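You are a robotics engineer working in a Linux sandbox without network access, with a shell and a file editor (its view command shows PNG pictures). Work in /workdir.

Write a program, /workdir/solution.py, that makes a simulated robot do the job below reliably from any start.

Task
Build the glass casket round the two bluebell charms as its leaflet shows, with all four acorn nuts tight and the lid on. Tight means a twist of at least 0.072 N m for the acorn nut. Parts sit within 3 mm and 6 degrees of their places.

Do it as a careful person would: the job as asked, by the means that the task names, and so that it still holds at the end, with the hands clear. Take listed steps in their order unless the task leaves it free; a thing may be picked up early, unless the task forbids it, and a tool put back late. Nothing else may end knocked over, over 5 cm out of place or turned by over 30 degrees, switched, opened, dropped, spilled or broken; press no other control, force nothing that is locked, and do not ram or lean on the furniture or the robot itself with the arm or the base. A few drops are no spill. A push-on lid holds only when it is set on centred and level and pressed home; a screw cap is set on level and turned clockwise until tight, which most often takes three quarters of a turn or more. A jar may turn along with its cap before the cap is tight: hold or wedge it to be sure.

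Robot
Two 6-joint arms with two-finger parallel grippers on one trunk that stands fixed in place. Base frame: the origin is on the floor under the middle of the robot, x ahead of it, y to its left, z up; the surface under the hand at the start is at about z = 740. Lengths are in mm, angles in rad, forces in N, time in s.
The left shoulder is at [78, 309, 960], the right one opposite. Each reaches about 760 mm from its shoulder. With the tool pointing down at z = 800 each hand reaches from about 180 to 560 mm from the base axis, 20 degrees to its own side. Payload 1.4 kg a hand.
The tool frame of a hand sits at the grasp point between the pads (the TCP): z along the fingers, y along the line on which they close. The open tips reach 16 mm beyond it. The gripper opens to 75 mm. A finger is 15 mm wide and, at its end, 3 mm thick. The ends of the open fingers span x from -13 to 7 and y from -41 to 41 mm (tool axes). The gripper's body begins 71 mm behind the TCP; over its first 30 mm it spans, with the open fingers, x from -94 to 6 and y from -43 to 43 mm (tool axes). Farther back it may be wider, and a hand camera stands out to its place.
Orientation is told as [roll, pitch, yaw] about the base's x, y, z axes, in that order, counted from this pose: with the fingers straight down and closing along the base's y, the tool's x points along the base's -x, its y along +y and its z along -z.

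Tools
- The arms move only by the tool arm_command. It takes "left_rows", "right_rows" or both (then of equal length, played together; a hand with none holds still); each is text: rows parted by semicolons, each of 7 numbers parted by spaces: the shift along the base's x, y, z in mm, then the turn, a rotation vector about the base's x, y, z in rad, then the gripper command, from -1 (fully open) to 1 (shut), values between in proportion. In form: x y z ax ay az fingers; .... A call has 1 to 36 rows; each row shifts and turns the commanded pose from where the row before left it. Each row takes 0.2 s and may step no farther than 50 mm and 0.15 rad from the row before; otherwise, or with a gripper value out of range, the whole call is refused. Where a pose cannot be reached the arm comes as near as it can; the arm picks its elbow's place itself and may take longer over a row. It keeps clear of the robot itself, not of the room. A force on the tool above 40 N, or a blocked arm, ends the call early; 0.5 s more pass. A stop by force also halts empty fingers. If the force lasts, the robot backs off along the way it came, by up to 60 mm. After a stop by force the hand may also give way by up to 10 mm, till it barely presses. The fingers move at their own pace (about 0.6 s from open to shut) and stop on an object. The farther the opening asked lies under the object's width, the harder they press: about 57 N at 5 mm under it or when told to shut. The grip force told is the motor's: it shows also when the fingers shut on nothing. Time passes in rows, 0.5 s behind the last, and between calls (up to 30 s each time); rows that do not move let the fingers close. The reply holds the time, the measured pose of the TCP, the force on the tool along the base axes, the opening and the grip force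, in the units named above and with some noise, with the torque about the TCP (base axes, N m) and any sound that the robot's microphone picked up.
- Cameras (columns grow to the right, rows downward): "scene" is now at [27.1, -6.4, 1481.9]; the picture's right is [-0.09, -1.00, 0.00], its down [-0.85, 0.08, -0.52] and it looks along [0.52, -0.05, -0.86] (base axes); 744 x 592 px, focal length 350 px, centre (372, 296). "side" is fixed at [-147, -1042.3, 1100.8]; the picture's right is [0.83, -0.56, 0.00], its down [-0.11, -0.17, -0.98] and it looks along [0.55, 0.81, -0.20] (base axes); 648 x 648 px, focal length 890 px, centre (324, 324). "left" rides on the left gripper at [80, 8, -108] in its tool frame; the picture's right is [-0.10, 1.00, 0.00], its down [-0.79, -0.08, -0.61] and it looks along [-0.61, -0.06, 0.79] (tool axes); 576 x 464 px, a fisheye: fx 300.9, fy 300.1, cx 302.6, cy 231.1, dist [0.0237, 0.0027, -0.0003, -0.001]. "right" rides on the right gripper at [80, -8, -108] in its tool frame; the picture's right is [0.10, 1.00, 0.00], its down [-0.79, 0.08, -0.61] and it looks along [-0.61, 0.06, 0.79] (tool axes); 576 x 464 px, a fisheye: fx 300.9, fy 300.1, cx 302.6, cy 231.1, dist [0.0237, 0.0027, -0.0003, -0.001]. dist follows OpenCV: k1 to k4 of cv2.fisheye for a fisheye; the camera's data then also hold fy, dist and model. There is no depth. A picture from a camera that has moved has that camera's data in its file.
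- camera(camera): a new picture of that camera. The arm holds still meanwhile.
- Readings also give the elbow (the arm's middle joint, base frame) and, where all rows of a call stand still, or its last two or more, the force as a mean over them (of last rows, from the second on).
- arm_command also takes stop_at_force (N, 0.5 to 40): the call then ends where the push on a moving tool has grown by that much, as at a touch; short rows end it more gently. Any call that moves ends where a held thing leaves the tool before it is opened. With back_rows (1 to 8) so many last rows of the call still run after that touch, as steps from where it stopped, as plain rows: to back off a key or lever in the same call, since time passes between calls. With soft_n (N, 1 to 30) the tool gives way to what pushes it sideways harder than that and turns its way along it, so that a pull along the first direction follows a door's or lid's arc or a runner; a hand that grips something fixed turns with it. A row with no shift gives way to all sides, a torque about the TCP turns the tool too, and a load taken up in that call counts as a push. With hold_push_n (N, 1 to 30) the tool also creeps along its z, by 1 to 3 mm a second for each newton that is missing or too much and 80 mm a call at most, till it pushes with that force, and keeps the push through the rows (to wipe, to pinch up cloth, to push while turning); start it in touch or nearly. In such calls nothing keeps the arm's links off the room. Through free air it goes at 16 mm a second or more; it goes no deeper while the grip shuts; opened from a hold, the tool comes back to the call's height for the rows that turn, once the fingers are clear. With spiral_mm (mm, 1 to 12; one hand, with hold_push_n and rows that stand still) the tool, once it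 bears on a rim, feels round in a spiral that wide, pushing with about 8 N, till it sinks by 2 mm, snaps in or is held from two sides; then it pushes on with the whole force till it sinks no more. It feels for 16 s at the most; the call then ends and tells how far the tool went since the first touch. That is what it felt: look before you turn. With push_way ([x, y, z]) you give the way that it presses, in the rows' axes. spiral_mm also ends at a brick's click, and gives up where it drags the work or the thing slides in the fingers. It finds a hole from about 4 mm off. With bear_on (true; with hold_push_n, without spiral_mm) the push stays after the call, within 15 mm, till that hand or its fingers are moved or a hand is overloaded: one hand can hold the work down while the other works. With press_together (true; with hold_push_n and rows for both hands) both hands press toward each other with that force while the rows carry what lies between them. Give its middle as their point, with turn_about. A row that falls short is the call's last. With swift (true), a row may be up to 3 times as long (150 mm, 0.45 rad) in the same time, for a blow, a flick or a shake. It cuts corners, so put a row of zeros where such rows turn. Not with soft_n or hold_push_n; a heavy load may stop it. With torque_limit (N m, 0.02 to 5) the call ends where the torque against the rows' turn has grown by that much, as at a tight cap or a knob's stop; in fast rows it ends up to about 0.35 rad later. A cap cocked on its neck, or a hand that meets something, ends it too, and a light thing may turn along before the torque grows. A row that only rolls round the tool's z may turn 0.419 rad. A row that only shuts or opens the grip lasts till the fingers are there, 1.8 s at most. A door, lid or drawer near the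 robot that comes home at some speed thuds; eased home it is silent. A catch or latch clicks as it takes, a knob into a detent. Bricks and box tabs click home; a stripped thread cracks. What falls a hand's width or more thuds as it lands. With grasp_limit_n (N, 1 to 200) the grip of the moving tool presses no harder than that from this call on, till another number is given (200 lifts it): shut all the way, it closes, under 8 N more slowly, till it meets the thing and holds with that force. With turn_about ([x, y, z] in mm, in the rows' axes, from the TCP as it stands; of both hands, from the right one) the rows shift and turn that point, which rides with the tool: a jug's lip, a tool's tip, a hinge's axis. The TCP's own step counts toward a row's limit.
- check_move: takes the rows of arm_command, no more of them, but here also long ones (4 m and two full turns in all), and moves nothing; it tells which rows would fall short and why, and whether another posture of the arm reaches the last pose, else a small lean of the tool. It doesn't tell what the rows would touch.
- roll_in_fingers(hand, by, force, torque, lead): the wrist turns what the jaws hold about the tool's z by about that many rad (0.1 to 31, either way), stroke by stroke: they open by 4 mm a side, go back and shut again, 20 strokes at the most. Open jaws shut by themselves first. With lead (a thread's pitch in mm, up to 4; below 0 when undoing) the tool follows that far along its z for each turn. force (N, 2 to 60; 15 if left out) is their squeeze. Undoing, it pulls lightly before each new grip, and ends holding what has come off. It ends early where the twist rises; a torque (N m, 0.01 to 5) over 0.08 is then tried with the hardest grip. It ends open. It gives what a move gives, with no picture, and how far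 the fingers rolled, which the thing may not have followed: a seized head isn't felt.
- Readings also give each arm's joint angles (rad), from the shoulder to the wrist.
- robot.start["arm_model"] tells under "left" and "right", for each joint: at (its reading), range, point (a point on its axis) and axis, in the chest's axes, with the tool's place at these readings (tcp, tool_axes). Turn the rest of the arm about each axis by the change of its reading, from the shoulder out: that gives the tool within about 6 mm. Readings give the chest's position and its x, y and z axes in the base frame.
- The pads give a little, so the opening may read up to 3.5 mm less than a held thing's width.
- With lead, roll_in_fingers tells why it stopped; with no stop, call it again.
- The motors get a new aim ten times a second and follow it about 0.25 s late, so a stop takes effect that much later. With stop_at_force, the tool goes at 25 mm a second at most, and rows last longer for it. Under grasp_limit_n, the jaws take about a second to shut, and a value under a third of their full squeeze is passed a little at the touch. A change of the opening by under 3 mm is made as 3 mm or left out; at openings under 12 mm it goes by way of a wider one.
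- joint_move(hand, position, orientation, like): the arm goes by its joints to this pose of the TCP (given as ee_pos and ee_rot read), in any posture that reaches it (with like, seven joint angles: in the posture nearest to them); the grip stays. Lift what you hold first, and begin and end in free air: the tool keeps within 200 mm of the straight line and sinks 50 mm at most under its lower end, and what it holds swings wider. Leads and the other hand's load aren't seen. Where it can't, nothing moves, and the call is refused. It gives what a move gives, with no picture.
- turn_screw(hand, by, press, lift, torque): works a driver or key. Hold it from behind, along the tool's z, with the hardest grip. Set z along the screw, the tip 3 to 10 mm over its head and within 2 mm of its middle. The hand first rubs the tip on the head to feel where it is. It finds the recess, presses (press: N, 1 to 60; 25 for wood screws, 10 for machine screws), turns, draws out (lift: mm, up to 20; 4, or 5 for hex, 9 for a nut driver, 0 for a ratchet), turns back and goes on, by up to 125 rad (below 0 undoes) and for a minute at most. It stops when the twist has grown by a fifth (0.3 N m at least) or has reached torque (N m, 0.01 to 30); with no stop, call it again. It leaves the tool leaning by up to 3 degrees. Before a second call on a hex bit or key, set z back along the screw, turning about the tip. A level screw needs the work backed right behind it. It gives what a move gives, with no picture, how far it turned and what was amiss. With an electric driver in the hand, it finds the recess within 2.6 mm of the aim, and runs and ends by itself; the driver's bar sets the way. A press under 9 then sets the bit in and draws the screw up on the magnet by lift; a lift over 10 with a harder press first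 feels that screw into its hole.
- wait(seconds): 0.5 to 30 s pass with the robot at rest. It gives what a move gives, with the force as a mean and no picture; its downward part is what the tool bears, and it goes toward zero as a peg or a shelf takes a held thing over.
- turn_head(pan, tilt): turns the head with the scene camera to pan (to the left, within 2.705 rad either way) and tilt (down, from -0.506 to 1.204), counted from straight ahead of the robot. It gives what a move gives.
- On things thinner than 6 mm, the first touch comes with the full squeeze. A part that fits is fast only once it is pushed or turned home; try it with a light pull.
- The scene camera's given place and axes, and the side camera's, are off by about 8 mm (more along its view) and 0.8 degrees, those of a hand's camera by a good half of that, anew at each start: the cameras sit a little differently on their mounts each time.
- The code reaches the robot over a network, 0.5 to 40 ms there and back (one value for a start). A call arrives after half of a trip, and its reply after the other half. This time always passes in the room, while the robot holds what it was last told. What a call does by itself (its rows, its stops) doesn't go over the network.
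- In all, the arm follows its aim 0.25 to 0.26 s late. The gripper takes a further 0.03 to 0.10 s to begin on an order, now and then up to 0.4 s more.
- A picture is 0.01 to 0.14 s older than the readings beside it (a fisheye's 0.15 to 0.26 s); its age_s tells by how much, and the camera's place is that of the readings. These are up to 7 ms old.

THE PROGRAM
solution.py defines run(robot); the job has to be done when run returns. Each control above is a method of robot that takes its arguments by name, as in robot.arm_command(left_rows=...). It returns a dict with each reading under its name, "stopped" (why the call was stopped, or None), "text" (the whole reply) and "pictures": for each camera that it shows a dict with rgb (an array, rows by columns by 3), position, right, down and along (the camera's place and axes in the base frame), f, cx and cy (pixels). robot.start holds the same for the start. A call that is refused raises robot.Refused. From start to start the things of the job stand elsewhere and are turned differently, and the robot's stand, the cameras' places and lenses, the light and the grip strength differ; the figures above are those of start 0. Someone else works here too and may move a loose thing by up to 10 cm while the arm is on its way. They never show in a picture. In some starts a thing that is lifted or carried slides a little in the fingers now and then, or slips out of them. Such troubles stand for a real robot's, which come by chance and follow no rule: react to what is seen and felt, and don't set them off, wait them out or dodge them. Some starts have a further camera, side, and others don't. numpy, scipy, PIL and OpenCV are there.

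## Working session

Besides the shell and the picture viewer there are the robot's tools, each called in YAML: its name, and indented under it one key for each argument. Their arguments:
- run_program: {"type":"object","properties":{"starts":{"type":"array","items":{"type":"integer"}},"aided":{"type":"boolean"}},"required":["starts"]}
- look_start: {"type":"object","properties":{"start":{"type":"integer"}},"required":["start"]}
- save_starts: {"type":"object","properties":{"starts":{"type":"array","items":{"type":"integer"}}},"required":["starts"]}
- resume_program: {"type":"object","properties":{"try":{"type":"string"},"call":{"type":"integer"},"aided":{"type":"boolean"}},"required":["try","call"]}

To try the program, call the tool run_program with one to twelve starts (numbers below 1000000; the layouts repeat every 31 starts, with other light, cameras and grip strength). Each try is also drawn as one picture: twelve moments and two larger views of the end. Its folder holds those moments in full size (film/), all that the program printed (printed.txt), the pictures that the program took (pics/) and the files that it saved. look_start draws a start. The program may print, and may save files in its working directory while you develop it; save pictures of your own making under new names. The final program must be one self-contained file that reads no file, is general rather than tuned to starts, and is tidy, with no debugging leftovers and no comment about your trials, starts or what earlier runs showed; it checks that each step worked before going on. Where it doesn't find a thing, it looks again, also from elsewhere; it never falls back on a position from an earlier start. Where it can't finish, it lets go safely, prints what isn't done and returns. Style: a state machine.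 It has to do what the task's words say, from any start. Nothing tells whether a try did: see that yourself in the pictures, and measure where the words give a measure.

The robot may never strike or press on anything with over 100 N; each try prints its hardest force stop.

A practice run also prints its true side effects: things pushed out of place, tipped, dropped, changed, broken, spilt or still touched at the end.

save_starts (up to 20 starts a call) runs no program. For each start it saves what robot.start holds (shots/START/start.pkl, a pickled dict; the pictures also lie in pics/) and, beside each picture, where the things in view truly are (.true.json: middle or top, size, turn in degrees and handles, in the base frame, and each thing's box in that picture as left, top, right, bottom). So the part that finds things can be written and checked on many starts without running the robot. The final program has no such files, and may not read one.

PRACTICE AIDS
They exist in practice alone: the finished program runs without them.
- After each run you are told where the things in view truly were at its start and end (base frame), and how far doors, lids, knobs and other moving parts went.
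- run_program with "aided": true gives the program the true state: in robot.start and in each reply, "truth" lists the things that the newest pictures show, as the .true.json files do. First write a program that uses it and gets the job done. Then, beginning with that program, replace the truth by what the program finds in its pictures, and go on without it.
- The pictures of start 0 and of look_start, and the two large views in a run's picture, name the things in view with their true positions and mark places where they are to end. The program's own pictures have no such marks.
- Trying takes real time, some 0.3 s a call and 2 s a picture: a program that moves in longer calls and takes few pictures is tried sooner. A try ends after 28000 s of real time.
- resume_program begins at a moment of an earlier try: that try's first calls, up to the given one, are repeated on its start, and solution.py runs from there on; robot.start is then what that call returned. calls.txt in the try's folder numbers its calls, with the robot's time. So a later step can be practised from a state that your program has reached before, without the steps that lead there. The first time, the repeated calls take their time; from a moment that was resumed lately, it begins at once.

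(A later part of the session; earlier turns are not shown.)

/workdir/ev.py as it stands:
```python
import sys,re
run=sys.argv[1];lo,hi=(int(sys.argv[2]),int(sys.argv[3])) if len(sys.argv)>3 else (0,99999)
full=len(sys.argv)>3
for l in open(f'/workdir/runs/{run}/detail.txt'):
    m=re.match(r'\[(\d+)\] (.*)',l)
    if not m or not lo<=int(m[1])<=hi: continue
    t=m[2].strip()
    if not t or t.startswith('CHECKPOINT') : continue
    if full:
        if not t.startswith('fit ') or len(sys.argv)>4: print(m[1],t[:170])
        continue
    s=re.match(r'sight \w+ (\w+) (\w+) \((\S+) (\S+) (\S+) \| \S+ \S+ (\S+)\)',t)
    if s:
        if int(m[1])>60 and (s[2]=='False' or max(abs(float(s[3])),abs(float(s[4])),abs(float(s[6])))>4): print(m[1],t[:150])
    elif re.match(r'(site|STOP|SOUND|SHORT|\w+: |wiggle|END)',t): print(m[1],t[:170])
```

```bash
cd /workdir && cat src/b_vision.py | sed -n 150,309p; cat src/f_sight.py; cat lib.py
```

```text
            self.rods += [(*apply(T, (a, b)), radius, count) for a, b, radius, count in other.rods]
        return self

    def edges(self, eye):
        """Points and tangents of the edges that an eye at that place sees."""
        points, tangents = [self.points], [self.tangents]
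        for a, b, radius, count in self.rods:
            along = unit(b - a)
            toward = eye - a - along * ((eye - a) @ along)
            sine = radius / norm(toward)
            aside = np.cross(along, unit(toward)) * np.sqrt(max(1 - sine * sine, 0))
            for s in (1, -1):
                points.append(np.linspace(a, b, count) + radius * (s * aside + unit(toward) * sine))
                tangents.append(np.tile(along, (count, 1)))
        points, tangents = np.vstack(points), np.vstack(tangents)
        if not self.boxes:
            return points, tangents
        low, high = np.array(self.boxes).transpose(1, 0, 2)
        d = (eye - points)[:, None] + 1e-7
        a, b = (low + 0.12 - points[:, None]) / d, (high - 0.12 - points[:, None]) / d
        enter, leave = np.minimum(a, b).max(2), np.maximum(a, b).min(2)
        seen = ~((leave > np.maximum(enter, 0)) & (enter < 1)).any(1)
        return points[seen], tangents[seen]


def turned(profile):
    a = np.arange(40) * np.pi / 20
    return np.vstack([np.c_[r * np.cos(a), r * np.sin(a), z + 0 * a] for z, r in profile])


class Convex(Shape):
    """A convex body, given by points on its skin: its outline counts as an edge, too."""

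    def __init__(self, skin):
        super().__init__()
        self.skin = skin

    def edges(self, eye):
        ahead = unit(self.skin.mean(0) - eye)
        across = unit(np.cross(ahead, np.eye(3)[abs(ahead).argmin()]))
        rays = self.skin - eye
        seen = np.c_[rays @ across, rays @ np.cross(ahead, across)] / (rays @ ahead)[:, None] * 1000
        hull = cv2.convexHull(seen.astype(np.float32), returnPoints=False).ravel()
        hull = np.r_[hull, hull[0]]
        run = np.r_[0, np.cumsum(norm(np.diff(seen[hull], axis=0), axis=1))]
        at = (np.arange(48) + np.array([[0], [-0.4], [0.4]])) * run[-1] / 48 % run[-1]
        outline, before, after = np.stack([np.interp(at, run, c) for c in self.skin[hull].T], -1)
        tangents = after - before - np.outer((after - before) @ ahead, ahead)
        points, inner = super().edges(eye)
        return np.vstack([outline, points]), np.vstack([tangents / norm(tangents, axis=1)[:, None], inner])


def edge_pixels(view, shape, T):
    """Usable edge points of a shape at pose T, with their pixels, tangents and normals."""
    points, tangents = shape.edges(apply(inv(T), view.pose[:3, 3]))
    seen = inv(view.pose) @ T
    uv = view.project(apply(seen, points))
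    along = view.project(apply(seen, points + 0.2 * tangents)) - uv
    length = norm(along, axis=1)
    keep = view.shows(uv) & (length * norm(seen[:3, 3]) > 12)
    along = along[keep] / length[keep, None]
    return points[keep], uv[keep], along, np.c_[-along[:, 1], along[:, 0]]


def nearest_edges(view, uv, along, normal, span, sigma):
    """Offset along the normal, and weight, of the likeliest colour step near each pixel."""
    offsets = np.arange(-span - 1.5, span + 1.51, 0.5)
    grid = uv[:, None] + offsets[None, :, None] * normal[:, None]
    profile = sum(view.sample(grid + s * along[:, None]) for s in (-1, 0, 1)) / 3
    step = norm(profile[:, 2:] - profile[:, :-2], axis=2)
    mid, offsets = step[:, 1:-1], offsets[2:-2]
    peak = (mid >= step[:, :-2]) & (mid > step[:, 2:])
    merit = peak * mid / (mid + 15) * np.exp(-0.5 * (offsets / sigma) ** 2)
    i, j = np.arange(len(uv)), merit.argmax(1)
    a, b, c = step[i, j], step[i, j + 1], step[i, j + 2]
    found = (merit[i, j] > 0) & (b > 4)
    return found * (offsets[j] + 0.25 * (a - c) / np.minimum(a - 2 * b + c, -1e-6)), found * b / (b + 15)


class Fit:
    """A shape's pose, how well it fits, on how many points, and how sure it is."""

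    def __init__(self, T, score=0.0, count=0, information=None):
        self.pose, self.score, self.count, self.information = T, score, count, information


def best(fits):
    return max(fits, key=lambda fit: fit.score, default=Fit(None))


FREE = (20, 20, 20, 0.15, 0.15, 0.15)


def refine(views, shape, T, spread=FREE, span=8, prior=None, axes=np.eye(3)):
    """Moves a shape from T until its edges lie on those of the pictures, held to `prior` within `spread`."""
    prior, axes = T if prior is None else prior, np.kron(np.eye(2), axes)
    stiffness = axes @ np.diag(1 / np.square(spread)) @ axes.T
    steps = np.diag([0.01] * 3 + [1e-4] * 3)
    for reach, sigma in ((8, 6), (6, 4), (4, 3), (3, 2), (2, 1.5), (2, 1), (2, 1)):
        if reach > span:
            continue
        matches = []
        for view in views:
            points, uv, along, normal = edge_pixels(view, shape, T)
            if len(points) >= 12:
                offset, strength = nearest_edges(view, uv, along, normal, reach, sigma)
                matches.append((view, points, uv + offset[:, None] * normal, normal, strength, offset))
        if not matches:
            return Fit(T)
        strength, offset = (np.concatenate([match[i] for match in matches]) for i in (4, 5))
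        for _ in range(2):
            trials = [T] + [moved(T, step) for step in steps]
            miss = np.hstack([((view.pixel(np.array([apply(A, points) for A in trials])) - target) * normal).sum(2)
                              for view, points, target, normal, _, _ in matches])
            J = (miss[1:] - miss[0]).T / steps.diagonal()
            weight = strength / (1 + (miss[0] / (0.4 * sigma)) ** 2) / (0.5 * sigma) ** 2
            information = J.T @ (J * weight[:, None])
            pull = J.T @ (weight * miss[0]) + stiffness @ between(prior, T)
            T = moved(T, -np.linalg.solve(information + stiffness, pull))
    return Fit(T, (strength * np.exp(-0.5 * (offset / 0.6) ** 2)).mean(), len(offset), information)


def edge_maps(view):
    """Edge strength of the picture for eight directions of the normal."""
    if view.maps is None:
        gx, gy = (cv2.Sobel(view.image, cv2.CV_32F, *d, scale=1 / 8) for d in ((1, 0), (0, 1)))
        xx, xy, yy = (gx * gx).sum(2), (gx * gy).sum(2), (gy * gy).sum(2)
        across = [np.sqrt(abs(xx * np.cos(a) ** 2 + xy * np.sin(2 * a) + yy * np.sin(a) ** 2))
                  for a in np.arange(8) * np.pi / 8]
        clean = [np.maximum(across[i] - across[i - 4], 0) * (view.hidden == 0) for i in range(8)]
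        view.maps = [cv2.GaussianBlur((c / (c + 8)).astype(np.float32), (0, 0), 1.2) for c in clean]
    return view.maps


def slide(view, shape, guesses, span, level=False):
    """Slides each guessed pose over the picture, or on its level, to where it fits best; best ones first."""
    maps, found = [np.pad(m, span) for m in edge_maps(view)], []
    for T in guesses:
        points, uv, _, normal = edge_pixels(view, shape, T)
        if len(uv) < 12:
            continue
        bins = np.round(np.arctan2(normal[:, 1], normal[:, 0]) * 8 / np.pi).astype(int) % 8
        total = sum(maps[b][y:y + 2 * span + 1, x:x + 2 * span + 1]
                    for (x, y), b in zip(np.round(uv).astype(int), bins))
        move = np.array(np.unravel_index(total.argmax(), total.shape))[::-1] - span
        middle = uv.mean(0)
        if level:
            height = apply(T, points)[:, 2].mean()
            change = shift(*(view.on_level(middle + move, height) - view.on_level(middle, height)))
        else:
            change = view.pose @ pose(rot(np.cross(view.ray(middle), view.ray(middle + move)))) @ inv(view.pose)
        found.append((total.max() / (len(uv) + 20), change @ T))
    return [T for _, T in sorted(found, key=lambda f: -f[0])]


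def search(view, shape, T, span, turns=(-0.08, -0.04, 0, 0.04, 0.08), scales=(0.95, 1, 1.05), **options):
    """Fits a shape that lies within `span` pixels of pose T."""
    sight = T[:3, 3] - view.pose[:3, 3]
    guesses = [moved(T, np.r_[sight * (scale - 1), 0, 0, turn]) for turn in turns for scale in scales]
    return best(refine([view], shape, guess, **options) for guess in slide(view, shape, guesses, span)[:3])


# ---------------------------------------------------------------- finding the large parts again

def in_sight(view, thing, share=0.55, within=300):
    eye = apply(inv(thing.pose), view.pose[:3, 3])
    return norm(eye) < within and len(edge_pixels(view, thing.shape, thing.pose)[0]) > share * len(thing.shape.edges(eye)[0])


RESTING = (20, 20, 0.2, 0.002, 0.002, 0.15)
LEVEL, NEARLY_LEVEL = (20, 20, 0.5, 0.004, 0.004, 0.15), (20, 20, 3, 0.02, 0.02, 0.15)
PLATES = ("base", "cushion", "rack", "rim board", "nut board")


def facing(view, T):
    """How squarely the camera sees a flat part: 0 for edge-on."""
    return abs(T[:3, 2] @ unit(T[:3, 3] - view.pose[:3, 3]))


def rest_level(T):
    return TABLE + RIM_REST * (T[2, 3] > TABLE + 8)


def rests(kind, T):
    """Whether a large part at that pose stands level on the table, or the rim on its board."""
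    return slant(T) < 3 * DEG and abs(T[2, 3] - (rest_level(T) if kind == "rim" else TABLE)) < 6


def chart_of(scene, view, but=(), margin=3, plates=False):
    """The chart of a picture, with the things in `but` left out, or all of them but their flat tops."""
    bodies = [body for thing in but if thing.kind not in ("wall", "guard") for body in thing.bodies(plates and thing.kind in PLATES)]
    return Chart(view.without(*bodies, margin=margin), GRID[scene.free_around(GRID) > 15])


def past_load(view):
    """The view without what the hand holds."""
    return view if view.arm.held is None else view.without(*view.arm.held.bodies())


def fit_standing(view, shape, T, span):
    """Fits a shape that stands about level, within `span` pixels of pose T."""
    guesses = [moved(T, np.r_[0, 0, 0, 0, 0, turn]) for turn in np.arange(-3, 4) * 0.03]
    free = search(view, shape, T, span)
    starts = [T] + slide(view, shape, guesses, span, True)[:4] + ([] if free.pose is None else [levelled(free.pose)])
    fits = sorted((refine([view], shape, start, LEVEL, 4, T) for start in starts), key=lambda fit: -fit.score)
    return best(refine([view], shape, fit.pose, NEARLY_LEVEL, 3) for fit in fits[:3]), free


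def sight(rig, view, thing, span=12, least=0.3, within=0, turn=0.25):
    """Fits a part that stands level on the table or its board, and learns from it. Tells whether it was found.

    With `within`, the part is first sought by its colours that far around.
    """
    shape, guess, clear = thing.shape, thing.pose, past_load(view)
    if within:
        rough = chart_of(rig.scene, clear).locate(paint_of(thing), guess, within, turn)
        say('   rough', thing.kind, rough.score, dif(guess, rough.pose))
        if rough.score < 0.25:
            return False
        guess = rough.pose
    fit = fit_standing(clear, shape, guess, span)[0] if rig.calibrated else search(clear, shape, guess, span)
    say('   fit', thing.kind, fit.score, fit.count, fit.pose is not None and dif(guess, fit.pose))
    if fit.score < least or slant(fit.pose) > 12 * DEG or rig.calibrated and not rests(thing.kind, fit.pose):
        return False
    thing.anchor = rig.learn(view, fit, rest_level(guess), thing.anchor)
    for other in rig.scene.things:
        if other.anchor is not None:
            other.put(flat(*rig.anchors[other.anchor]))
    clear.pose = view.pose
    thing.put(levelled(refine([clear], shape, fit.pose, RESTING, 3, thing.pose).pose))
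    return True


def register(view, thing, lifted=False):
    """Takes the camera's pose from a large part in the picture."""
    standing, free = fit_standing(past_load(view), thing.shape, thing.pose, 8)
    fit = free if lifted and free.score > standing.score + 0.02 else standing
    if fit.score < 0.25:
        raise Lost(thing)
    view.pose = thing.pose @ inv(fit.pose) @ view.pose


def pane_offset(view, pane):
    """How far along its length a held pane is from its supposed pose, by the corners of the end that faces the camera."""
    end, offsets = np.sign(apply(inv(pane.pose), view.pose[:3, 3])[0]), np.arange(-4, 4.1, 0.2)

    def contrast(z, ways, distances):
        corners = np.array([[(end * pane.solids[0, 1, 0] + x, y, z) for y in (-0.6, 0, 0.6)] for x in offsets])
        uv, colours = view.pixel(apply(pane.pose, corners)), []
        for way in ways:
            step = view.pixel(apply(pane.pose, corners + 0.3 * way)) - uv
            colours.append(np.mean([view.sample(uv + d * step / norm(step, axis=2, keepdims=True)) for d in distances], (0, 2)))
        return 1 - 40 / (norm(colours[0] - colours[1], axis=1) + 40)

    merit = contrast(PANE_HEIGHT, (np.array([-end, 0, 0]), -UP), (0.7, 1.2)) + 0.5 * contrast(0, (UP, -UP), (0.7, 1.5, 2.5))
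    return 0.8 * offsets[np.argmax(merit * np.exp(-offsets ** 2 / 12.5))]


def fit_anyhow(scene, view, thing, place):
    """A large part near that place, level or leaning on other things."""
    chart, tilts = chart_of(scene, view), np.arange(-60, 61, 12) * DEG
    rough = [chart.locate(paint_of(thing), flat(*place[:2], TABLE + z, 0), 110, np.pi / 2) for z in range(0, 61, 12)]
    starts = [fit.pose @ shift(z=6) @ pose(rz(turn) @ rot((a, b, 0))) @ shift(z=-6) for fit in sorted(rough, key=lambda fit: -fit.score)[:3]
              for a, b, turn in itertools.product(tilts, tilts, (-0.12, 0, 0.12))]
    fits = [refine([view], thing.shape, T) for T in slide(view, thing.shape, starts, 22)[:25]]
    for level in (TABLE, TABLE + RIM_REST)[:1 + (thing.kind == "rim")]:
        start = chart.locate(paint_of(thing), flat(*place[:2], level, 0), 110, np.pi / 2).pose
        fits.append(fit_standing(view, thing.shape, start, 14)[0])
    base = scene.one("base")
    return best(fit for fit in fits if fit.pose is not None and fit.pose[2, 3] > TABLE - 6 and fit.count > 50
                and (thing is base or base.distance(apply(fit.pose, thing.skin())).min() > -4))


CALIBRATION_VIEWS = ((0, 0.3, 0, 130), (-0.9, 0.1, 0.2, 110), (-1.8, 0, -0.2, 90), (-0.7, 0.7, 0, 80), (0, -0.4, 0.1, 80),
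                     (0.6, 0.6, -0.1, 90), (1.8, 0.1, 0.2, 90), (1.0, -0.3, -0.2, 80), (0, 0, 0, 70))


def calibrate(rig, arm, things):
    """Looks at known parts from many sides, to learn the arm's errors and its camera's seat."""
    things = sorted(things, key=lambda thing: arm.distance(thing.place))
    views = []
    for k, (turn, tilt, lean, distance) in enumerate(CALIBRATION_VIEWS):
        target = things[0] if tilt < 0 else things[k % len(things)]
        arm.travel(arm.viewpoint(target.place + (0, 0, 15), turn, tilt, lean, distance + 40 * (k < 2)))
        views.append(arm.look())
        if k == 1:
            arm.find_mount(views)
        for view in views if k == 1 else views[-1:] if k > 1 else ():
            for thing in things:
                view.pose = arm.true(view.q, view.slack) @ arm.mount
                if in_sight(view, thing):
                    sight(rig, view, thing, 15, within=70 * (k < 3 or thing.anchor is None))
    arm.find_mount(views)
import glob,pickle,json,sys,os,time
for f in sorted(glob.glob('/workdir/src/*.py')): exec(compile(open(f).read(),f,'exec'))
np.set_printoptions(precision=2,suppress=True,linewidth=170)
from mont import montage
def show(T): return '(%.1f %.1f %.1f yaw %.1f slant %.1f)'%(*T[:3,3],heading(T)/DEG,slant(T)/DEG)
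_logs={}
def logof(run):
    if run not in _logs: _logs[run]={e['index']:e for e in pickle.load(open(f'/workdir/runs/{run}/log.pkl','rb'))}
    return _logs[run]
def getview(run,i):
    e=logof(run)[i]
    if 'rgb' not in e['lens']: return oldview(run,i)
    v=View({**e['lens'],'rgb':cv2.imdecode(e['lens']['rgb'],1)});v.pose=e['pose'];v.e=e;v.gap=e['gap'];v.tool=e['tool'];v.index=i
    v.things={}
    for k,T in e['things']: v.things.setdefault(k,[]).append(T)
    for s in gripper_solids(e['gap']): v.hide(apply(inv(e['mount']),s))
    return v
def dif(A,B):
    e=between(A,B);return '(%.2f %.2f %.2f | %.2f %.2f %.2f)'%(*e[:3],*e[3:]/DEG)
def bgr(v): return np.ascontiguousarray(v.rgb[...,::-1])
def sheet(run,idx,cols=3,sc=1):
    ims=[]
    for i in idx or logof(run):
        a=bgr(getview(run,i));cv2.putText(a,str(i),(5,22),0,.7,(0,0,255),2);ims.append(a)
    montage(ims,cols,sc=sc)
def picfile(run,i):
    calls=[l.split() for l in open(f'/workdir/runs/{run}/calls.txt')];cams=[int(c[0]) for c in calls if 'camera' in c]
    fs=sorted([f for f in glob.glob(f'/workdir/runs/{run}/pics/*.png') if int(os.path.basename(f).split('_')[0])>0],key=lambda f:int(os.path.basename(f).split('_')[0]))
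    if len(fs)==len(cams): return fs[cams.index(i)]
    p=logof(run)[i]['lens']['position']
    return min(fs,key=lambda f:norm(np.array(json.load(open(f[:-4]+'.json')).get('position',(0,0,0)))-p))
def oldview(run,i):
    e=logof(run)[i];f=picfile(run,i)
    v=View({**e['lens'],'rgb':np.ascontiguousarray(cv2.imread(f)[...,::-1])});v.pose=e['pose'];v.e=e
    if 'mount' in e:
        v.gap=e['gap']
        for s in gripper_solids(e['gap']): v.hide(apply(inv(e['mount']),s))
    return v
def zoom(v,box,s,gain=1.3):
    x0,y0,x1,y1=box
    a=cv2.warpAffine(np.ascontiguousarray(v.rgb[...,::-1]),np.array([[1/s,0,x0],[0,1/s,y0]]),(int((x1-x0)*s),int((y1-y0)*s)),flags=cv2.INTER_CUBIC|cv2.WARP_INVERSE_MAP)
    return (255*(a/255.)**(1/gain)).astype(np.uint8)
def dots(a,uv,box,s,col,r=1):
    for u in np.reshape(uv,(-1,2)): cv2.circle(a,tuple(np.round((u-box[:2])*s*8).astype(int)),int(8*r),col,-1,cv2.LINE_AA,3)
def draw(v,shape,T,s=None,box=None,gain=1.3,W=750):
    P,uv,t,n=edge_pixels(v,shape,T);off,st=nearest_edges(v,uv,t,n,2,1)
    box=np.array((*(uv.min(0)-10),*(uv.max(0)+10)) if box is None else box,float)
    s=s or W/max(box[2]-box[0],(box[3]-box[1])*1.3)
    a=zoom(v,box,s,gain);ok=(abs(off)<.7)&(st>0);dots(a,uv[ok],box,s,(0,255,0));dots(a,uv[~ok],box,s,(0,0,255));return a
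def moves(run,lo=0,hi=1e9):
    for m in pickle.load(open(f'/workdir/runs/{run}/moves.pkl','rb')):
        if lo<=m['call']<=hi:
            s=1 if m['arm']=='left' else -1
            a=forward(s,m['qa']);r=forward(s,m['q'])
            print(m['call'],m['arm'][0],'K' if m['known'] else '?',m['n'],m['hold'],np.round(m['pose'][:3,3],1),'lag',np.round(r[:3,3]-a[:3,3],1),'F',m['force'],m['gap'],m['opt'] or '')
def load(path):
    G=globals()
    class U(pickle.Unpickler):
        def persistent_load(s,i): return None if i in('!robot','!none') or type(i) is tuple else G[i]
    return U(open('/workdir/runs/'+path,'rb')).load()[1]
def plot(sc,extra=(),s=1.0,pts=()):
    a=np.full((int(800*s),int(1300*s),3),255,np.uint8)
    px=lambda P:np.round(np.c_[(550-P[:,1])*s,(900-P[:,0])*s]).astype(np.int32)
    if sc.outline is not None: cv2.polylines(a,[px(np.array(sc.outline))],True,(255,120,0),1)
    for side in(1,-1):
        for r in(460,525,680): cv2.circle(a,tuple(px(shoulder(side)[None])[0].tolist()),int(r*s),(220,220,220),1)
    for t in list(sc.things)+list(extra):
        for lo,hi in t.solids: cv2.polylines(a,[cv2.convexHull(px(apply(t.pose,box_corners(lo,hi))))],True,(0,0,255) if t in extra else (0,0,0) if t.kind in SOLIDS else (0,150,0),1)
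    for p in pts: cv2.circle(a,tuple(px(np.array(p)[None])[0].tolist()),3,(255,0,255),-1)
    return a
def world(v):
    sc=Scene();sc.things=[Thing(k,T) for k,T in v.e['things']];b=sc.one('base')
    for t in sc.things:
        s=inv(b.pose)@t.pose
        if t is not b and t.kind in('cushion','charm','long pane','short pane','rim','nut') and (abs(s[:2,3])<(62,42)).all() and 5<s[2,3]<63 and not(v.e['hold'] is not None and norm((v.tool@v.e['hold'])[:3,3]-t.place)<4 and v.gap<60): b.parts[t]=s
    return sc
def heldthing(v,sc): return min(sc.things,key=lambda t:norm((v.tool@v.e['hold'])[:3,3]-t.place))
def isheld(v,sc):
    if v.e['hold'] is None or v.gap>62: return None
    h=heldthing(v,sc);return h if norm((v.tool@v.e['hold'])[:3,3]-h.place)<.01 else None
def upgrade(w):
    old=w.__dict__.pop('seated',[])
    for t in w.scene.things:
        t.__dict__.setdefault('seated',t in old);t.__dict__.setdefault('failures',[]);t.__dict__.setdefault('drags',0);t.__dict__.setdefault('doubtful',False)
    w.__dict__.setdefault('comebacks',0);w.__dict__.setdefault('bad_sites',[]);w.__dict__.setdefault('usual_cost',4)
    if not w.scene.all('guard'): w.scene.add('guard',np.eye(4))
    w.__dict__.setdefault('forgotten',[])
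    return w
_load=load
def load(path):
    w,s=_load(path);return upgrade(w),s
def upgrade_arms(w):
    if len(w.left.errors)==25: return
    for a in w.arms:
        a.errors=np.r_[a.errors,np.zeros(6)];a.middle=np.array([400.,300*a.side,950]);_,points,axes=chain(a.side,inverse(a.side,hand_pose(a.middle,0))[0]);a.trim=np.cross(axes,points-a.middle).T
    if w.sightings:
        old=np.array(w.anchors)[:,:3].copy()
        for _ in range(3): w._solve()
        T=rigid_match(old,np.array(w.anchors)[:,:3])
        for t in w.scene.things+[w.site]*bool(w.site):
            if t.kind not in('slab','guard'): t.pose=T@t.pose
        w.head_error=T@w.head_error;w.scene.outline=apply(T,np.c_[w.scene.outline,0*w.scene.outline[:,0]])[:,:2].astype(np.float32)
```

```bash
cd /workdir && python3 ev.py 046_start146 430 490 | cut -c1-200; grep -h "   end " runs/046_*/detail.txt | awk '{print $3,$4,$5,$6,$8,$9,$10}' | tr -d '()' | awk '{d=sqrt($2*$2+$3*$3); printf "%.1f %.1f %.1f | ", $1, d, $7}' | fold -w 200
```

```text
436 sight left base True (0.59 0.63 0.27 | 0.00 0.00 0.47) 11 11
436 miss [-0.4   3.42 -2.72] [0.71 0.24 0.08]
452 entry 0.25 (2.06 -2.08 0.25 | -0.83 -0.88 0.08)
459 end -2.27 (5.23 -8.66 -2.27 | -1.82 -2.35 -0.32)
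464 sight left base True (-0.96 -3.49 -0.06 | 0.00 0.00 2.69) None 13
466 sight left base True (-0.48 -0.36 0.08 | 0.00 0.00 0.33) 13 13
466 inspect short pane 0.19 153 (0.21 -0.29 14.67 | -0.08 -0.57 0.10)
466 fit_panes: the short pane is not in its place
466 STATE recover 1017 738.0
466 STATE check_parts 1017 738.0
466 STATE fit_cushion 1017 738.0
466 STATE fit_charms 1017 738.0
466 STATE fit_panes 1017 738.0
466 take short pane right tilt 0 cost 0.03 (387.5 -99.9 766.4 yaw -161.4 slant 0.6) -> (387.3 -100.2 751.7 yaw -161.5 slant 0.0)
469 sight right base True (0.99 -0.11 0.29 | 0.00 0.00 -0.40) 13 13
469 confirm short pane 0.27 (-2.97 -0.90 -0.00 | 0.47 0.15 -0.28)
475 fit_panes: the short pane was missed by the fingers
475 STATE recover 1033 761.2
477 sight right base True (0.04 1.01 -0.20 | 0.00 0.00 -0.04) 13 13
477 pane base 0.11 (-0.15 1.07 -0.25 | -0.44 -0.16 -0.04)
481 sight left rack True (0.56 1.04 -0.06 | 0.00 0.00 0.08) None 14
481 pane rack 0.29 (-10.82 -2.26 -0.01 | -0.35 -0.16 -0.00)
481 recover: the short pane is not found
481 STATE recover 1047 779.5
484 sight right base True (0.25 0.56 -0.03 | 0.00 0.00 -0.02) 13 13
484 pane base 0.12 (-0.73 0.40 -0.06 | -0.46 -0.21 -0.00)
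487 sight left rack True (0.01 -0.19 0.19 | 0.00 0.00 -0.10) 14 14
487 pane rack 0.3 (-17.06 -5.12 0.23 | -0.90 -0.20 -0.11)
487 recover: the short pane is not found
487 STATE recover 1065 805.5
-0.2 0.2 -0.2 | -0.6 0.5 0.0 | -0.2 0.4 0.0 | -0.7 0.3 -0.1 | -1.3 0.3 -0.0 | -1.2 0.9 0.1 | -2.9 0.7 -0.3 | -1.5 6.1 0.0 | -0.5 0.5 0.1 | -1.2 1.9 0.0 | -0.2 0.9 0.1 | -0.9 1.0 0.0 | -2.9 1.2 0.2 | -
1.4 0.1 0.1 | -0.5 1.1 0.1 | 3.6 0.4 0.3 | -1.0 1.0 0.1 | -0.8 0.7 0.0 | -2.4 0.6 -0.1 | -0.7 0.7 0.1 | -0.5 0.2 -0.1 | -0.5 0.6 0.1 | -0.9 0.6 -0.1 | -1.4 0.3 -0.2 | -2.4 0.9 -0.2 | -0.1 0.9 0.2 | -0
.6 0.5 0.3 | -0.6 0.3 0.2 | -1.7 0.6 0.1 | -0.2 0.5 -0.1 | -2.6 1.4 0.1 | -0.9 0.3 0.0 | -1.7 0.4 -0.0 | -0.6 0.6 -0.1 | -0.6 0.6 0.1 | -0.6 0.8 -0.1 | -2.4 0.5 0.2 | 0.0 0.5 -0.1 | 0.1 0.1 -0.2 | -2.
3 10.1 -0.3 | -0.7 0.7 -0.1 | -0.5 0.3 0.1 | -0.2 0.4 0.1 | -0.4 0.3 -0.1 | -1.0 0.2 0.1 | -1.1 0.6 -0.0 | -2.4 0.6 -0.1 | -0.3 0.1 0.2 | -0.2 0.4 0.0 | -0.4 0.5 0.0 | -0.7 0.6 0.1 | 0.2 0.5 0.1 | -0.
6 0.4 -0.1 | -0.9 0.4 0.2 | -0.4 0.4 -0.0 | -1.3 0.3 0.2 | -0.8 0.8 0.2 | -3.5 0.2 -0.4 | -1.5 0.4 0.3 | -1.2 0.6 -0.1 | -0.2 0.3 0.0 | -0.0 0.2 0.1 | -1.3 0.1 -0.3 | -2.5 1.4 0.2 | 
```

```bash
cd /workdir && cat src/g_handling.py | sed -n 140,249p
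```

```text
    room = min(room, apply(T, BULK_POINTS)[:, 2].min() - TABLE - 5)
    return np.inf if room < 0.5 else max(7 - room, 0) ** 2 / 4


def pick_cost(rig, thing, ignore=(), choices=None):
    """How hard it is to pick a thing up, at best."""
    picks = [(grip.cost + reach_cost(arm, thing.pose @ grip.pose), arm, grip) for arm in rig.arms for grip in choices or grips(thing)]
    least = np.inf
    for cost, arm, grip in sorted(picks, key=lambda pick: pick[0]):
        if cost < least:
            least = min(least, cost + room_cost(arm, thing.pose @ grip.pose, grip.opening, thing, ignore))
    return least


def plan(rig, thing, targets, choices=None, arms=None, end_cost=reach_cost):
    """The best arm and grip to bring a thing to one of the targets (pose, cost), or None."""
    chosen, least, picks = None, np.inf, []
    for arm, grip in itertools.product(arms or rig.arms, grips(thing) if choices is None else choices):
        picks.append((grip.cost + failure_cost(arm, grip, thing) + reach_cost(arm, thing.pose @ grip.pose), arm, grip))
    for cost, arm, grip in sorted(picks, key=lambda pick: pick[0]):
        if cost >= least:
            break
        cost += room_cost(arm, thing.pose @ grip.pose, grip.opening, thing)
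        if cost >= least:
            continue
        ends = [(cost + extra + end_cost(arm, target @ grip.pose), target)
                for target, extra in (targets(grip) if callable(targets) else targets) if cost + extra < least]
        for total, target in sorted(ends, key=lambda end: end[0])[:60]:
            if total >= least:
                break
            total += room_cost(arm, target @ grip.pose, grip.width + 6, thing)
            if total < least:
                chosen, least = Plan(arm, grip, target, total), total
    return chosen


def endings(rig, thing, targets, choices, count=30):
    """The best ways to hold a thing at the targets: (cost, arm, grip)."""
    ways = sorted(((grip.cost + extra + seating_cost(arm, target @ grip.pose), arm, grip, target)
                   for arm, grip, (target, extra) in itertools.product(rig.arms, choices, targets)), key=lambda way: way[0])
    found = []
    for cost, arm, grip, target in ways:
        if cost == np.inf or len(found) == count:
            break
        cost += room_cost(arm, target @ grip.pose, grip.width + 6, thing)
        if cost < np.inf:
            found.append((cost, arm, grip))
    return found


def onward_cost(ways, T):
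    return min((cost + reach_cost(arm, T @ grip.pose) for cost, arm, grip in ways), default=np.inf)


# ---------------------------------------------------------------- picking up and setting down

def above(arm, T, height):
    return arm.within_reach(shift(z=height) @ T, 8)


def grasp(arm, thing, grip):
    """Comes down on a thing from just above, and shuts the hand on it."""
    goal, touches = thing.pose @ grip.pose, grip.feels and (thing.kind == "nut" or slant(thing.pose) < 3 * DEG)
    if arm.glide(shift(z=4) @ goal, hold=1):
        raise Trouble("the hand met something over the " + thing.kind)
    if touches:
        arm.settle(shift(z=2.5) @ goal, (1.2, 1.2, 2.5), 1.0 * DEG, 4)
        high = press_down(arm, goal, 0, beyond=6)
        say('   touch', high, dif(goal, arm.pose))
        if high > {"nut": 6.5, "charm": 5}.get(thing.kind, 3.5):
            raise Trouble("the fingers came down on the " + thing.kind)
    else:
        arm.settle(goal, (1.5, 1.5, 1.0), 1.0 * DEG, 5)
        arm.relax()
    gap = arm.shut(grip.force)
    if not max(grip.width - 5, 1) < gap < grip.opening - 6:
        release(arm, grip.opening)
        raise Lost(thing, "was missed by the fingers")
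    hold = inv(arm.pose) @ shift(z=(arm.pose[2, 3] - goal[2, 3]) * touches) @ thing.pose
    hold[1, 3] -= apply(hold, grip.pose[:3, 3])[1]
    arm.held, arm.hold, arm.least_gap, thing.anchor = thing, hold, 0.55 * gap, None


def release(arm, opening, rise=45):
    arm.held = None
    arm.open_to(opening)
    arm.rise(rise, 15)


def press_down(arm, goal, press=3.0, beyond=8.0, follow=True):
    """Lowers the hand until it bears on something or is beyond the goal. Tells how far above the goal it ends."""
    if arm.pose[2, 3] - goal[2, 3] > 9:
        arm.glide(shift(z=4) @ goal, pace=6, hold=1)
    heights = [np.inf, arm.pose[2, 3]]
    for _ in range(14 + int(press / 2)):
        move = (goal[:3, 3] - arm.pose[:3, 3]) * (follow and arm.push < 4)
        stopped = arm.nudge((*np.clip(move[:2], -0.7, 0.7), -2.5), hold=1)
        heights.append(arm.pose[2, 3])
        bears = (arm.push > 7.5 + press or arm.force[2] > 13 + 1.5 * press) and heights[-3] - heights[-1] < 1.6
        if stopped or bears or heights[-1] < goal[2, 3] - beyond:
            break
    return heights[-1] - goal[2, 3]


def wiggle(arm, radius):
    """Works the hand round in a small spiral and back to its middle, keeping its push."""
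    u = np.arange(1, 25) / 24
    size, angle = radius * np.minimum(np.sqrt(u / 0.7), (1 - u) / 0.3), 8 * np.pi * u
    arm.send([moved(arm.aim, np.array([r * np.cos(a), r * np.sin(a), 0, 0, 0, r / 300 * np.sin(2.3 * a)]))
              for r, a in zip(size, angle)], hold=1)
```

```bash
cd /workdir && grep -B12 -A6 "   end -1.5" runs/046_*/detail.txt | grep -A8 -B12 -E "end -1.5[0-9]* \(-?[3-9]|end -1.5[0-9]* \(-?[0-9.]+ -?[3-9]" | cut -c1-220 | head -60
```

```text
runs/046_start129/detail.txt-[384] take long pane right tilt 40 cost 7.12 (557.6 62.6 748.0 yaw -143.8 slant 0.0) -> (309.3 -42.1 751.8 yaw -119.9 slant 0.0)
runs/046_start129/detail.txt-[386]    fit rack 0.5 487 (-1.40 0.88 -0.55 | -0.20 0.45 0.20)
runs/046_start129/detail.txt-[386] sight right rack True (-1.17 1.03 -0.42 | 0.00 0.00 0.24) 12 12
runs/046_start129/detail.txt-[386]    confirm long pane 0.52 (-0.00 -0.01 0.00 | 0.18 0.13 0.02)
runs/046_start129/detail.txt-[397]    offset -1.28
runs/046_start129/detail.txt-[397]    fit base 0.6 246 (-0.14 -0.21 -0.38 | 0.14 0.06 -0.10)
runs/046_start129/detail.txt-[397] sight right base True (-0.08 -0.20 -0.29 | 0.00 0.00 -0.09) 10 10
runs/046_start129/detail.txt-[397]    miss [  0.62   0.96 -15.92] [ 0.44 -0.2   0.3 ]
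runs/046_start129/detail.txt-[409]    fit base 0.61 265 (0.26 -0.26 0.10 | -0.01 0.02 -0.01)
runs/046_start129/detail.txt-[409] sight right base True (0.26 -0.22 0.12 | 0.00 0.00 -0.00) 10 10
runs/046_start129/detail.txt-[409]    miss [0.16 0.04 0.69] [ 0.13 -0.16  0.07]
runs/046_start129/detail.txt-[413]    entry -3.34 (0.04 0.39 -3.34 | -0.13 0.16 0.05)
runs/046_start129/detail.txt:[421]    end -1.5 (4.31 4.28 -1.50 | 1.55 -1.36 0.03)
runs/046_start129/detail.txt-[426]    fit base 0.57 329 (3.82 3.90 -0.18 | -0.04 0.06 0.03)
runs/046_start129/detail.txt-[426] sight right base True (3.88 3.92 -0.13 | 0.00 0.00 0.04) None 13
runs/046_start129/detail.txt-[429]    fit base 0.48 344 (0.09 0.47 -0.10 | -0.02 -0.25 0.11)
runs/046_start129/detail.txt-[429] sight right base True (-0.04 0.46 -0.04 | 0.00 0.00 0.10) 13 13
runs/046_start129/detail.txt-[429]    inspect long pane 0.42 152 (-0.70 0.49 0.04 | 0.11 -0.04 0.06)
runs/046_start129/detail.txt-[429] CHECKPOINT 0429_fit_panes
```

```bash
cd /workdir && cat src/j_nuts.py
```

```text
# ---------------------------------------------------------------- the acorn nuts

NUT_SEAT, THREAD, LEAD = POST_TOP + RIM_THICK, 4.4, 0.7
NUT_GRIPS = upright_nut_grips([0])
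RIM_BARS = [(x, y) for x in (-25, 0, 25) for y in (-37.5, 37.5)] + [(x, y) for x in (-57.5, 57.5) for y in (-8, 8)]
SPINNING_GRIP, TIGHTENING_GRIP, TIGHT = 11, 40, 0.105
FREE_TURNS = 5.7


def stood_up(grip, spots):
    """Poses in which a lying nut, held with this grip, can be let go to stand: upright, or so nearly that it rights itself."""
    for lean in np.arange(0, 21, 5) * DEG:
        T = pose(ry(lean * np.sign(grip.pose[0, 2])), (0, 0, 6.2 * np.sin(lean)))
        if apply(T @ grip.pose, BULK_POINTS)[:, 2].min() > 9:
            for (spot, cost), yaw in itertools.product(spots, np.arange(18) * np.pi / 9):
                yield flat(*spot, TABLE, yaw) @ T, cost + 20 * lean


class Fastener(Gatherer):
    """Stands the nuts up, starts them on their studs, runs them down and tightens them."""

    def stud_place(self, stud):
        return apply(self.base.pose, (*stud, NUT_SEAT))

    def stud_arm(self, stud):
        arm = self.nearest_arm(self.stud_place(stud))
        if not self.stroke_range(arm, stud):
            raise Astray("a stud is out of reach")
        return arm

    def on_stud(self, stud, yaw, height=0.0):
        """Pose of a hand that holds a nut that high over the rim."""
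        return flat(*self.stud_place(stud) + height * UP, yaw) @ NUT_GRIPS[0].pose

    def stroke_range(self, arm, stud):
        """The hand's yaws, in clockwise order, through the longest stroke that it can make round a stud."""
        yaws = arm.azimuth(self.stud_place(stud)) + np.arange(120, -121, -7.5) * DEG
        fine = [min(arm.spare(self.on_stud(stud, yaw, z)) for z in (-5, 27)) > 10
                and self.scene.clearance(placed(arm.side, self.on_stud(stud, yaw), BULK_POINTS), [arm.held]) > 1 for yaw in yaws]
        runs = [[yaw for yaw, _ in run] for good, run in itertools.groupby(zip(yaws, fine), lambda entry: entry[1]) if good]
        return max((run for run in runs if len(run) > 5), key=len, default=[])

    def uprighting(self, nut, arms):
        """A plan that stands a lying nut where one of the arms can take it from straight above."""
        ways = [(0, arm, grip) for arm in arms for grip in NUT_GRIPS[::2]]
        spots = [(T[:2, 3], cost + onward_cost(ways, T)) for T, cost in self.spots(nut, 12, arms)]
        return plan(self, nut, lambda grip: stood_up(grip, spots), UPRIGHTING_GRIPS)

    def laying_ready(self, nut):
        """A plan that lays a lying nut down so that it can be stood up next."""
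        choices = [grip for grip in UPRIGHTING_GRIPS if -0.55 < grip.tilt < 0 or grip.tilt > 0.75]
        poses = self.resting_poses(nut, [(0, arm, grip) for arm in self.arms for grip in choices])[:120]
        return plan(self, nut, [(T, cost + pick_cost(self, Thing("nut", T), [nut], choices)) for T, cost in poses])

    def plan_nut(self, nut, stud):
        """A plan that takes a nut upright to a stud, after standing it up and bringing it near as needed."""
        arm = self.stud_arm(stud)
        start = self.on_stud(stud, self.stroke_range(arm, stud)[1])
        for k in range(7):
            if not nut.studied:
                self.study(nut)
            if stands(nut):
                chosen = plan(self, nut, lambda grip: [(start @ inv(grip.pose), 0)], NUT_GRIPS, [arm])
                if chosen is not None and chosen.cost < 25 + 5 * k:
                    return chosen
                staging = None
            else:
                staging = self.uprighting(nut, [arm]) or self.uprighting(nut, self.arms) or self.laying_ready(nut)
            staging = staging or plan(self, nut, self.resting_poses(nut, arms=[arm])) or plan(self, nut, self.resting_poses(nut))
            if staging is None:
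                self.free(nut)
            else:
                self.shift_to(nut, staging)
        raise Trouble("a nut does not come to stand within reach")

    def turn(self, arm, stud, yaws, height, **options):
        return arm.send([forward(arm.side, arm.motors(self.on_stud(stud, yaw, height))) for yaw in yaws], **options)

    def twist_felt(self, arm):
        return self.reply[arm.name + "_wrist_torque"][2]

    def held_over(self, arm, stud):
        """Looks where the held nut is, counted from its seat on a stud."""
        arm.send([], hold=1)
        view = arm.look()
        register(view, self.base, lifted=True)
        return (view.pose @ inv(arm.mount) @ arm.hold)[:3, 3] - self.stud_place(stud)

    def start_nut(self, arm, stud):
        """Sets the held nut on its stud and gives it the first stroke. Lets go only where it is seen to be on the stud."""
        nut, yaws = arm.held, self.stroke_range(arm, stud)[1:]
        for attempt in range(3):
            seat = inv(self.base.pose) @ self.on_stud(stud, yaws[0]) @ arm.hold
            seat[:3, 3] = (*stud, NUT_SEAT)
            goal = self.line_up(arm, seat, THREAD + 4 + 2 * attempt, 0.5)
            height = THREAD + press_down(arm, shift(z=THREAD) @ goal, 0, beyond=3)
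            say('   on stud', height, dif(goal, arm.pose))
            axis = shift(*self.stud_place(stud))
            stroke = [axis @ flat(0, 0, height - 7, yaw - yaws[0]) @ inv(axis) @ goal for yaw in yaws]
            arm.send([forward(arm.side, arm.motors(T)) for T in stroke])
            miss, low = self.held_over(arm, stud), arm.pose
            caught = norm(miss[:2]) < 3.5 and height > THREAD - 2.5
            say('   started', miss, caught)
            if not caught:
                arm.rise(8, 4)
                caught = self.held_over(arm, stud)[2] - miss[2] < 3
                say('   pulled', caught, dif(low, arm.pose), arm.push)
                if caught:
                    press_down(arm, low, 0, beyond=1)
            if caught:
                nut.turned, nut.tried, arm.held = yaws[0] - yaws[-1], [], None
                self.base.parts[nut] = flat(*stud, NUT_SEAT, 0)
                self.base.put(self.base.pose)
                self.lift_off(arm, stud, yaws[-1])
                return
            arm.rise(20, 6)
        raise Trouble("a nut does not go on its stud")

    def lift_off(self, arm, stud, yaw):
        arm.grip = 1 - NUT_GRIPS[0].opening / 37.5
        self.turn(arm, stud, [yaw], 1, hold=3)
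        self.turn(arm, stud, [yaw], 27, hold=0)

    def hover(self, arm, stud, yaw):
        """Brings the open hand just above a stud and looks. Tells how far the casket has been shifted and turned."""
        arm.grip = 1 - NUT_GRIPS[0].opening / 37.5
        arm.travel(self.on_stud(stud, yaw, 27))
        arm.regain_aim()
        return self.find_casket(arm)

    def find_casket(self, arm):
        before, view, self.base.anchor = self.base.pose, arm.look(), None
        if not sight(self, view, self.base, 12, 0.25) and not sight(self, view, self.base, within=110, turn=0.8):
            raise Lost(self.base)
        step = between(before, self.base.pose)
        return norm(step[:2]), abs(step[5])

    def regrip(self, arm, nut, stud, yaw, force):
        """From just above a nut on its stud, comes down and shuts the hand on it. Gives the hand's height."""
        height = max(THREAD - LEAD * nut.turned / (2 * np.pi), 0) * 0.5 + 2.8
        arm.glide(self.on_stud(stud, yaw, height + 2), hold=1)
        arm.settle(self.on_stud(stud, yaw, height), (1.5, 1.5, 1.2), 1.0 * DEG, 3)
        arm.relax()
        if not 9 < arm.shut(force) < 16:
            self.lift_off(arm, stud, yaw)
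            raise Lost(nut, "is not on its stud")
        return height

    def run_down(self, nut, stud):
        """Spins a started nut most of the way down with a light grip, unless the casket begins to turn along."""
        arm = self.stud_arm(stud)
        yaws = self.stroke_range(arm, stud)
        while nut.drags < 2 and nut.turned + yaws[0] - yaws[-1] < 2 * np.pi * FREE_TURNS:
            shifted, turned = self.hover(arm, stud, yaws[0])
            if shifted > 12:
                raise Trouble("the casket has been moved")
            if turned > 3 * DEG:
                nut.drags += 1
            else:
                self.turn(arm, stud, yaws, self.regrip(arm, nut, stud, yaws[0], SPINNING_GRIP) - 7)
                say('   stroke', self.twist_felt(arm), arm.gap, arm.force)
                nut.turned += yaws[0] - yaws[-1]
                self.lift_off(arm, stud, yaws[-1])
            yaws = self.stroke_range(arm, stud) or yaws

    def plan_steadying(self, arm, stud, shunned):
        """A short stroke, and a pose in which the other hand's shut fingers bear on the rim well away from it. With their cost."""
        helper, yaws, poses = self.other(arm), self.stroke_range(arm, stud), []
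        strokes = [yaws[i:i + 9] for i in range(0, max(len(yaws) - 8, 1), 2)] if yaws else []
        swept = [cKDTree(np.vstack([limb(arm.side, self.on_stud(stud, yaw, z)) for yaw in stroke[::4] for z in (2, 27)]))
                 for stroke in strokes]
        for (x, y), yaw, lean in itertools.product(RIM_BARS * bool(yaws), np.arange(24) * np.pi / 12, np.arange(-50, 51, 10) * DEG):
            T = hand_pose((0, 0, 0), heading(self.base.pose) + yaw, 0, lean)
            tips = apply(T, [(1, side, 16.5) for side in (-2.5, 2.5)])
            T[:3, 3] = self.stud_place((x, y)) - tips[tips[:, 2].argmin()]
            if norm(stud - (x, y)) > 90 and T[:2, 2] @ unit((self.stud_place(stud) - T[:3, 3])[:2]) > 0.3:
                askew = abs(np.cos(yaw) if abs(y) > 30 else np.sin(yaw))
                cost = reach_cost(helper, T) + 5 * askew + max(120 - norm(stud - (x, y)), 0) / 4
                poses.append((cost + 15 * shunned.count((arm, (x, y))), (x, y), T))
        chosen = (np.inf, None, None, None)
        for cost, bar, T in sorted(poses, key=lambda entry: entry[0]):
            if cost >= chosen[0]:
                break
            points = np.vstack([limb(helper.side, shift(z=z) @ T) for z in (0, 40)])
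            apart = [tree.query(points)[0].min() for tree in swept]
            cost += max(110 - max(apart), 0) / 3 + room_cost(helper, T, 0, self.scene.one("rim"))
            if max(apart) > 33 and cost < chosen[0]:
                chosen = (cost, strokes[np.argmax(apart)], bar, inv(self.base.pose) @ T)
        return chosen

    def plan_tightening(self, nut, stud):
        """Which arm turns, through which yaws, and where the other one bears on the casket. What failed before is shunned."""
        cost, yaws, bar, bearing, arm = min(((*self.plan_steadying(arm, stud, nut.tried), arm) for arm in self.arms), key=lambda way: way[0])
        if cost == np.inf:
            raise Astray("no way to steady the casket")
        say('   steady', arm.name[0], stud, bar, round(cost))
        return arm, yaws, bar, bearing

    def steady(self, helper, bearing):
        """Sets the shut fingers on the rim and bears down."""
        helper.grip = 1.0
        helper.travel(above(helper, self.base.pose @ bearing, 40))
        sight(self, helper.look(), self.base, 12, 0.25)
        helper.settle(shift(z=10) @ self.base.pose @ bearing, (1.5, 1.5, 3), 1.5 * DEG, 4)
        self.base.anchor = None
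        miss = press_down(helper, self.base.pose @ bearing, 3, beyond=4)
        say('   helper', miss, dif(self.base.pose @ bearing, helper.pose), helper.force)
        if abs(miss) > 3.5:
            raise Trouble("the %s hand misses the rim" % helper.name)

    def tighten(self, nut, stud):
        """Turns a nut in small steps until it is felt to be tight, while the other hand holds the casket down."""
        arm, yaws, bar, bearing = self.plan_tightening(nut, stud)
        helper, (shifted, turned) = self.other(arm), self.hover(arm, stud, yaws[0])
        if shifted > 12 or turned > 6 * DEG:
            raise Trouble("the casket has been moved")
        nut.tried.append((arm, bar))
        arm.busy = helper.busy = True
        self.steady(helper, bearing)
        drag, start = [], self.base.pose
        for yaw in yaws:
            self.turn(arm, stud, [yaw], 27)
            drag.append(self.twist_felt(arm))
        say('   drag', np.round(drag, 3))
        tight = TIGHT + max(np.median(drag[1:]), 0.025)
        for _ in range(50):
            self.turn(arm, stud, yaws[::-1], 27)
            self.find_casket(arm)
            slip = between(start, self.base.pose)
            if norm(slip[:2]) > 12 or abs(slip[5]) > 8 * DEG:
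                raise Trouble("the casket slips from under the %s hand" % helper.name)
            height, felt = self.regrip(arm, nut, stud, yaws[0], TIGHTENING_GRIP), []
            for yaw in yaws:
                self.turn(arm, stud, [yaw], height - 5)
                felt.append(self.twist_felt(arm))
                if len(felt) > 2 and min(felt[-2:]) > tight:
                    break
            say('   felt', felt, arm.gap)
            self.lift_off(arm, stud, yaw)
            if min(felt[-2:]) > tight:
                helper.rise(40)
                arm.busy = helper.busy = False
                return
        raise Trouble("a nut does not get tight")
```

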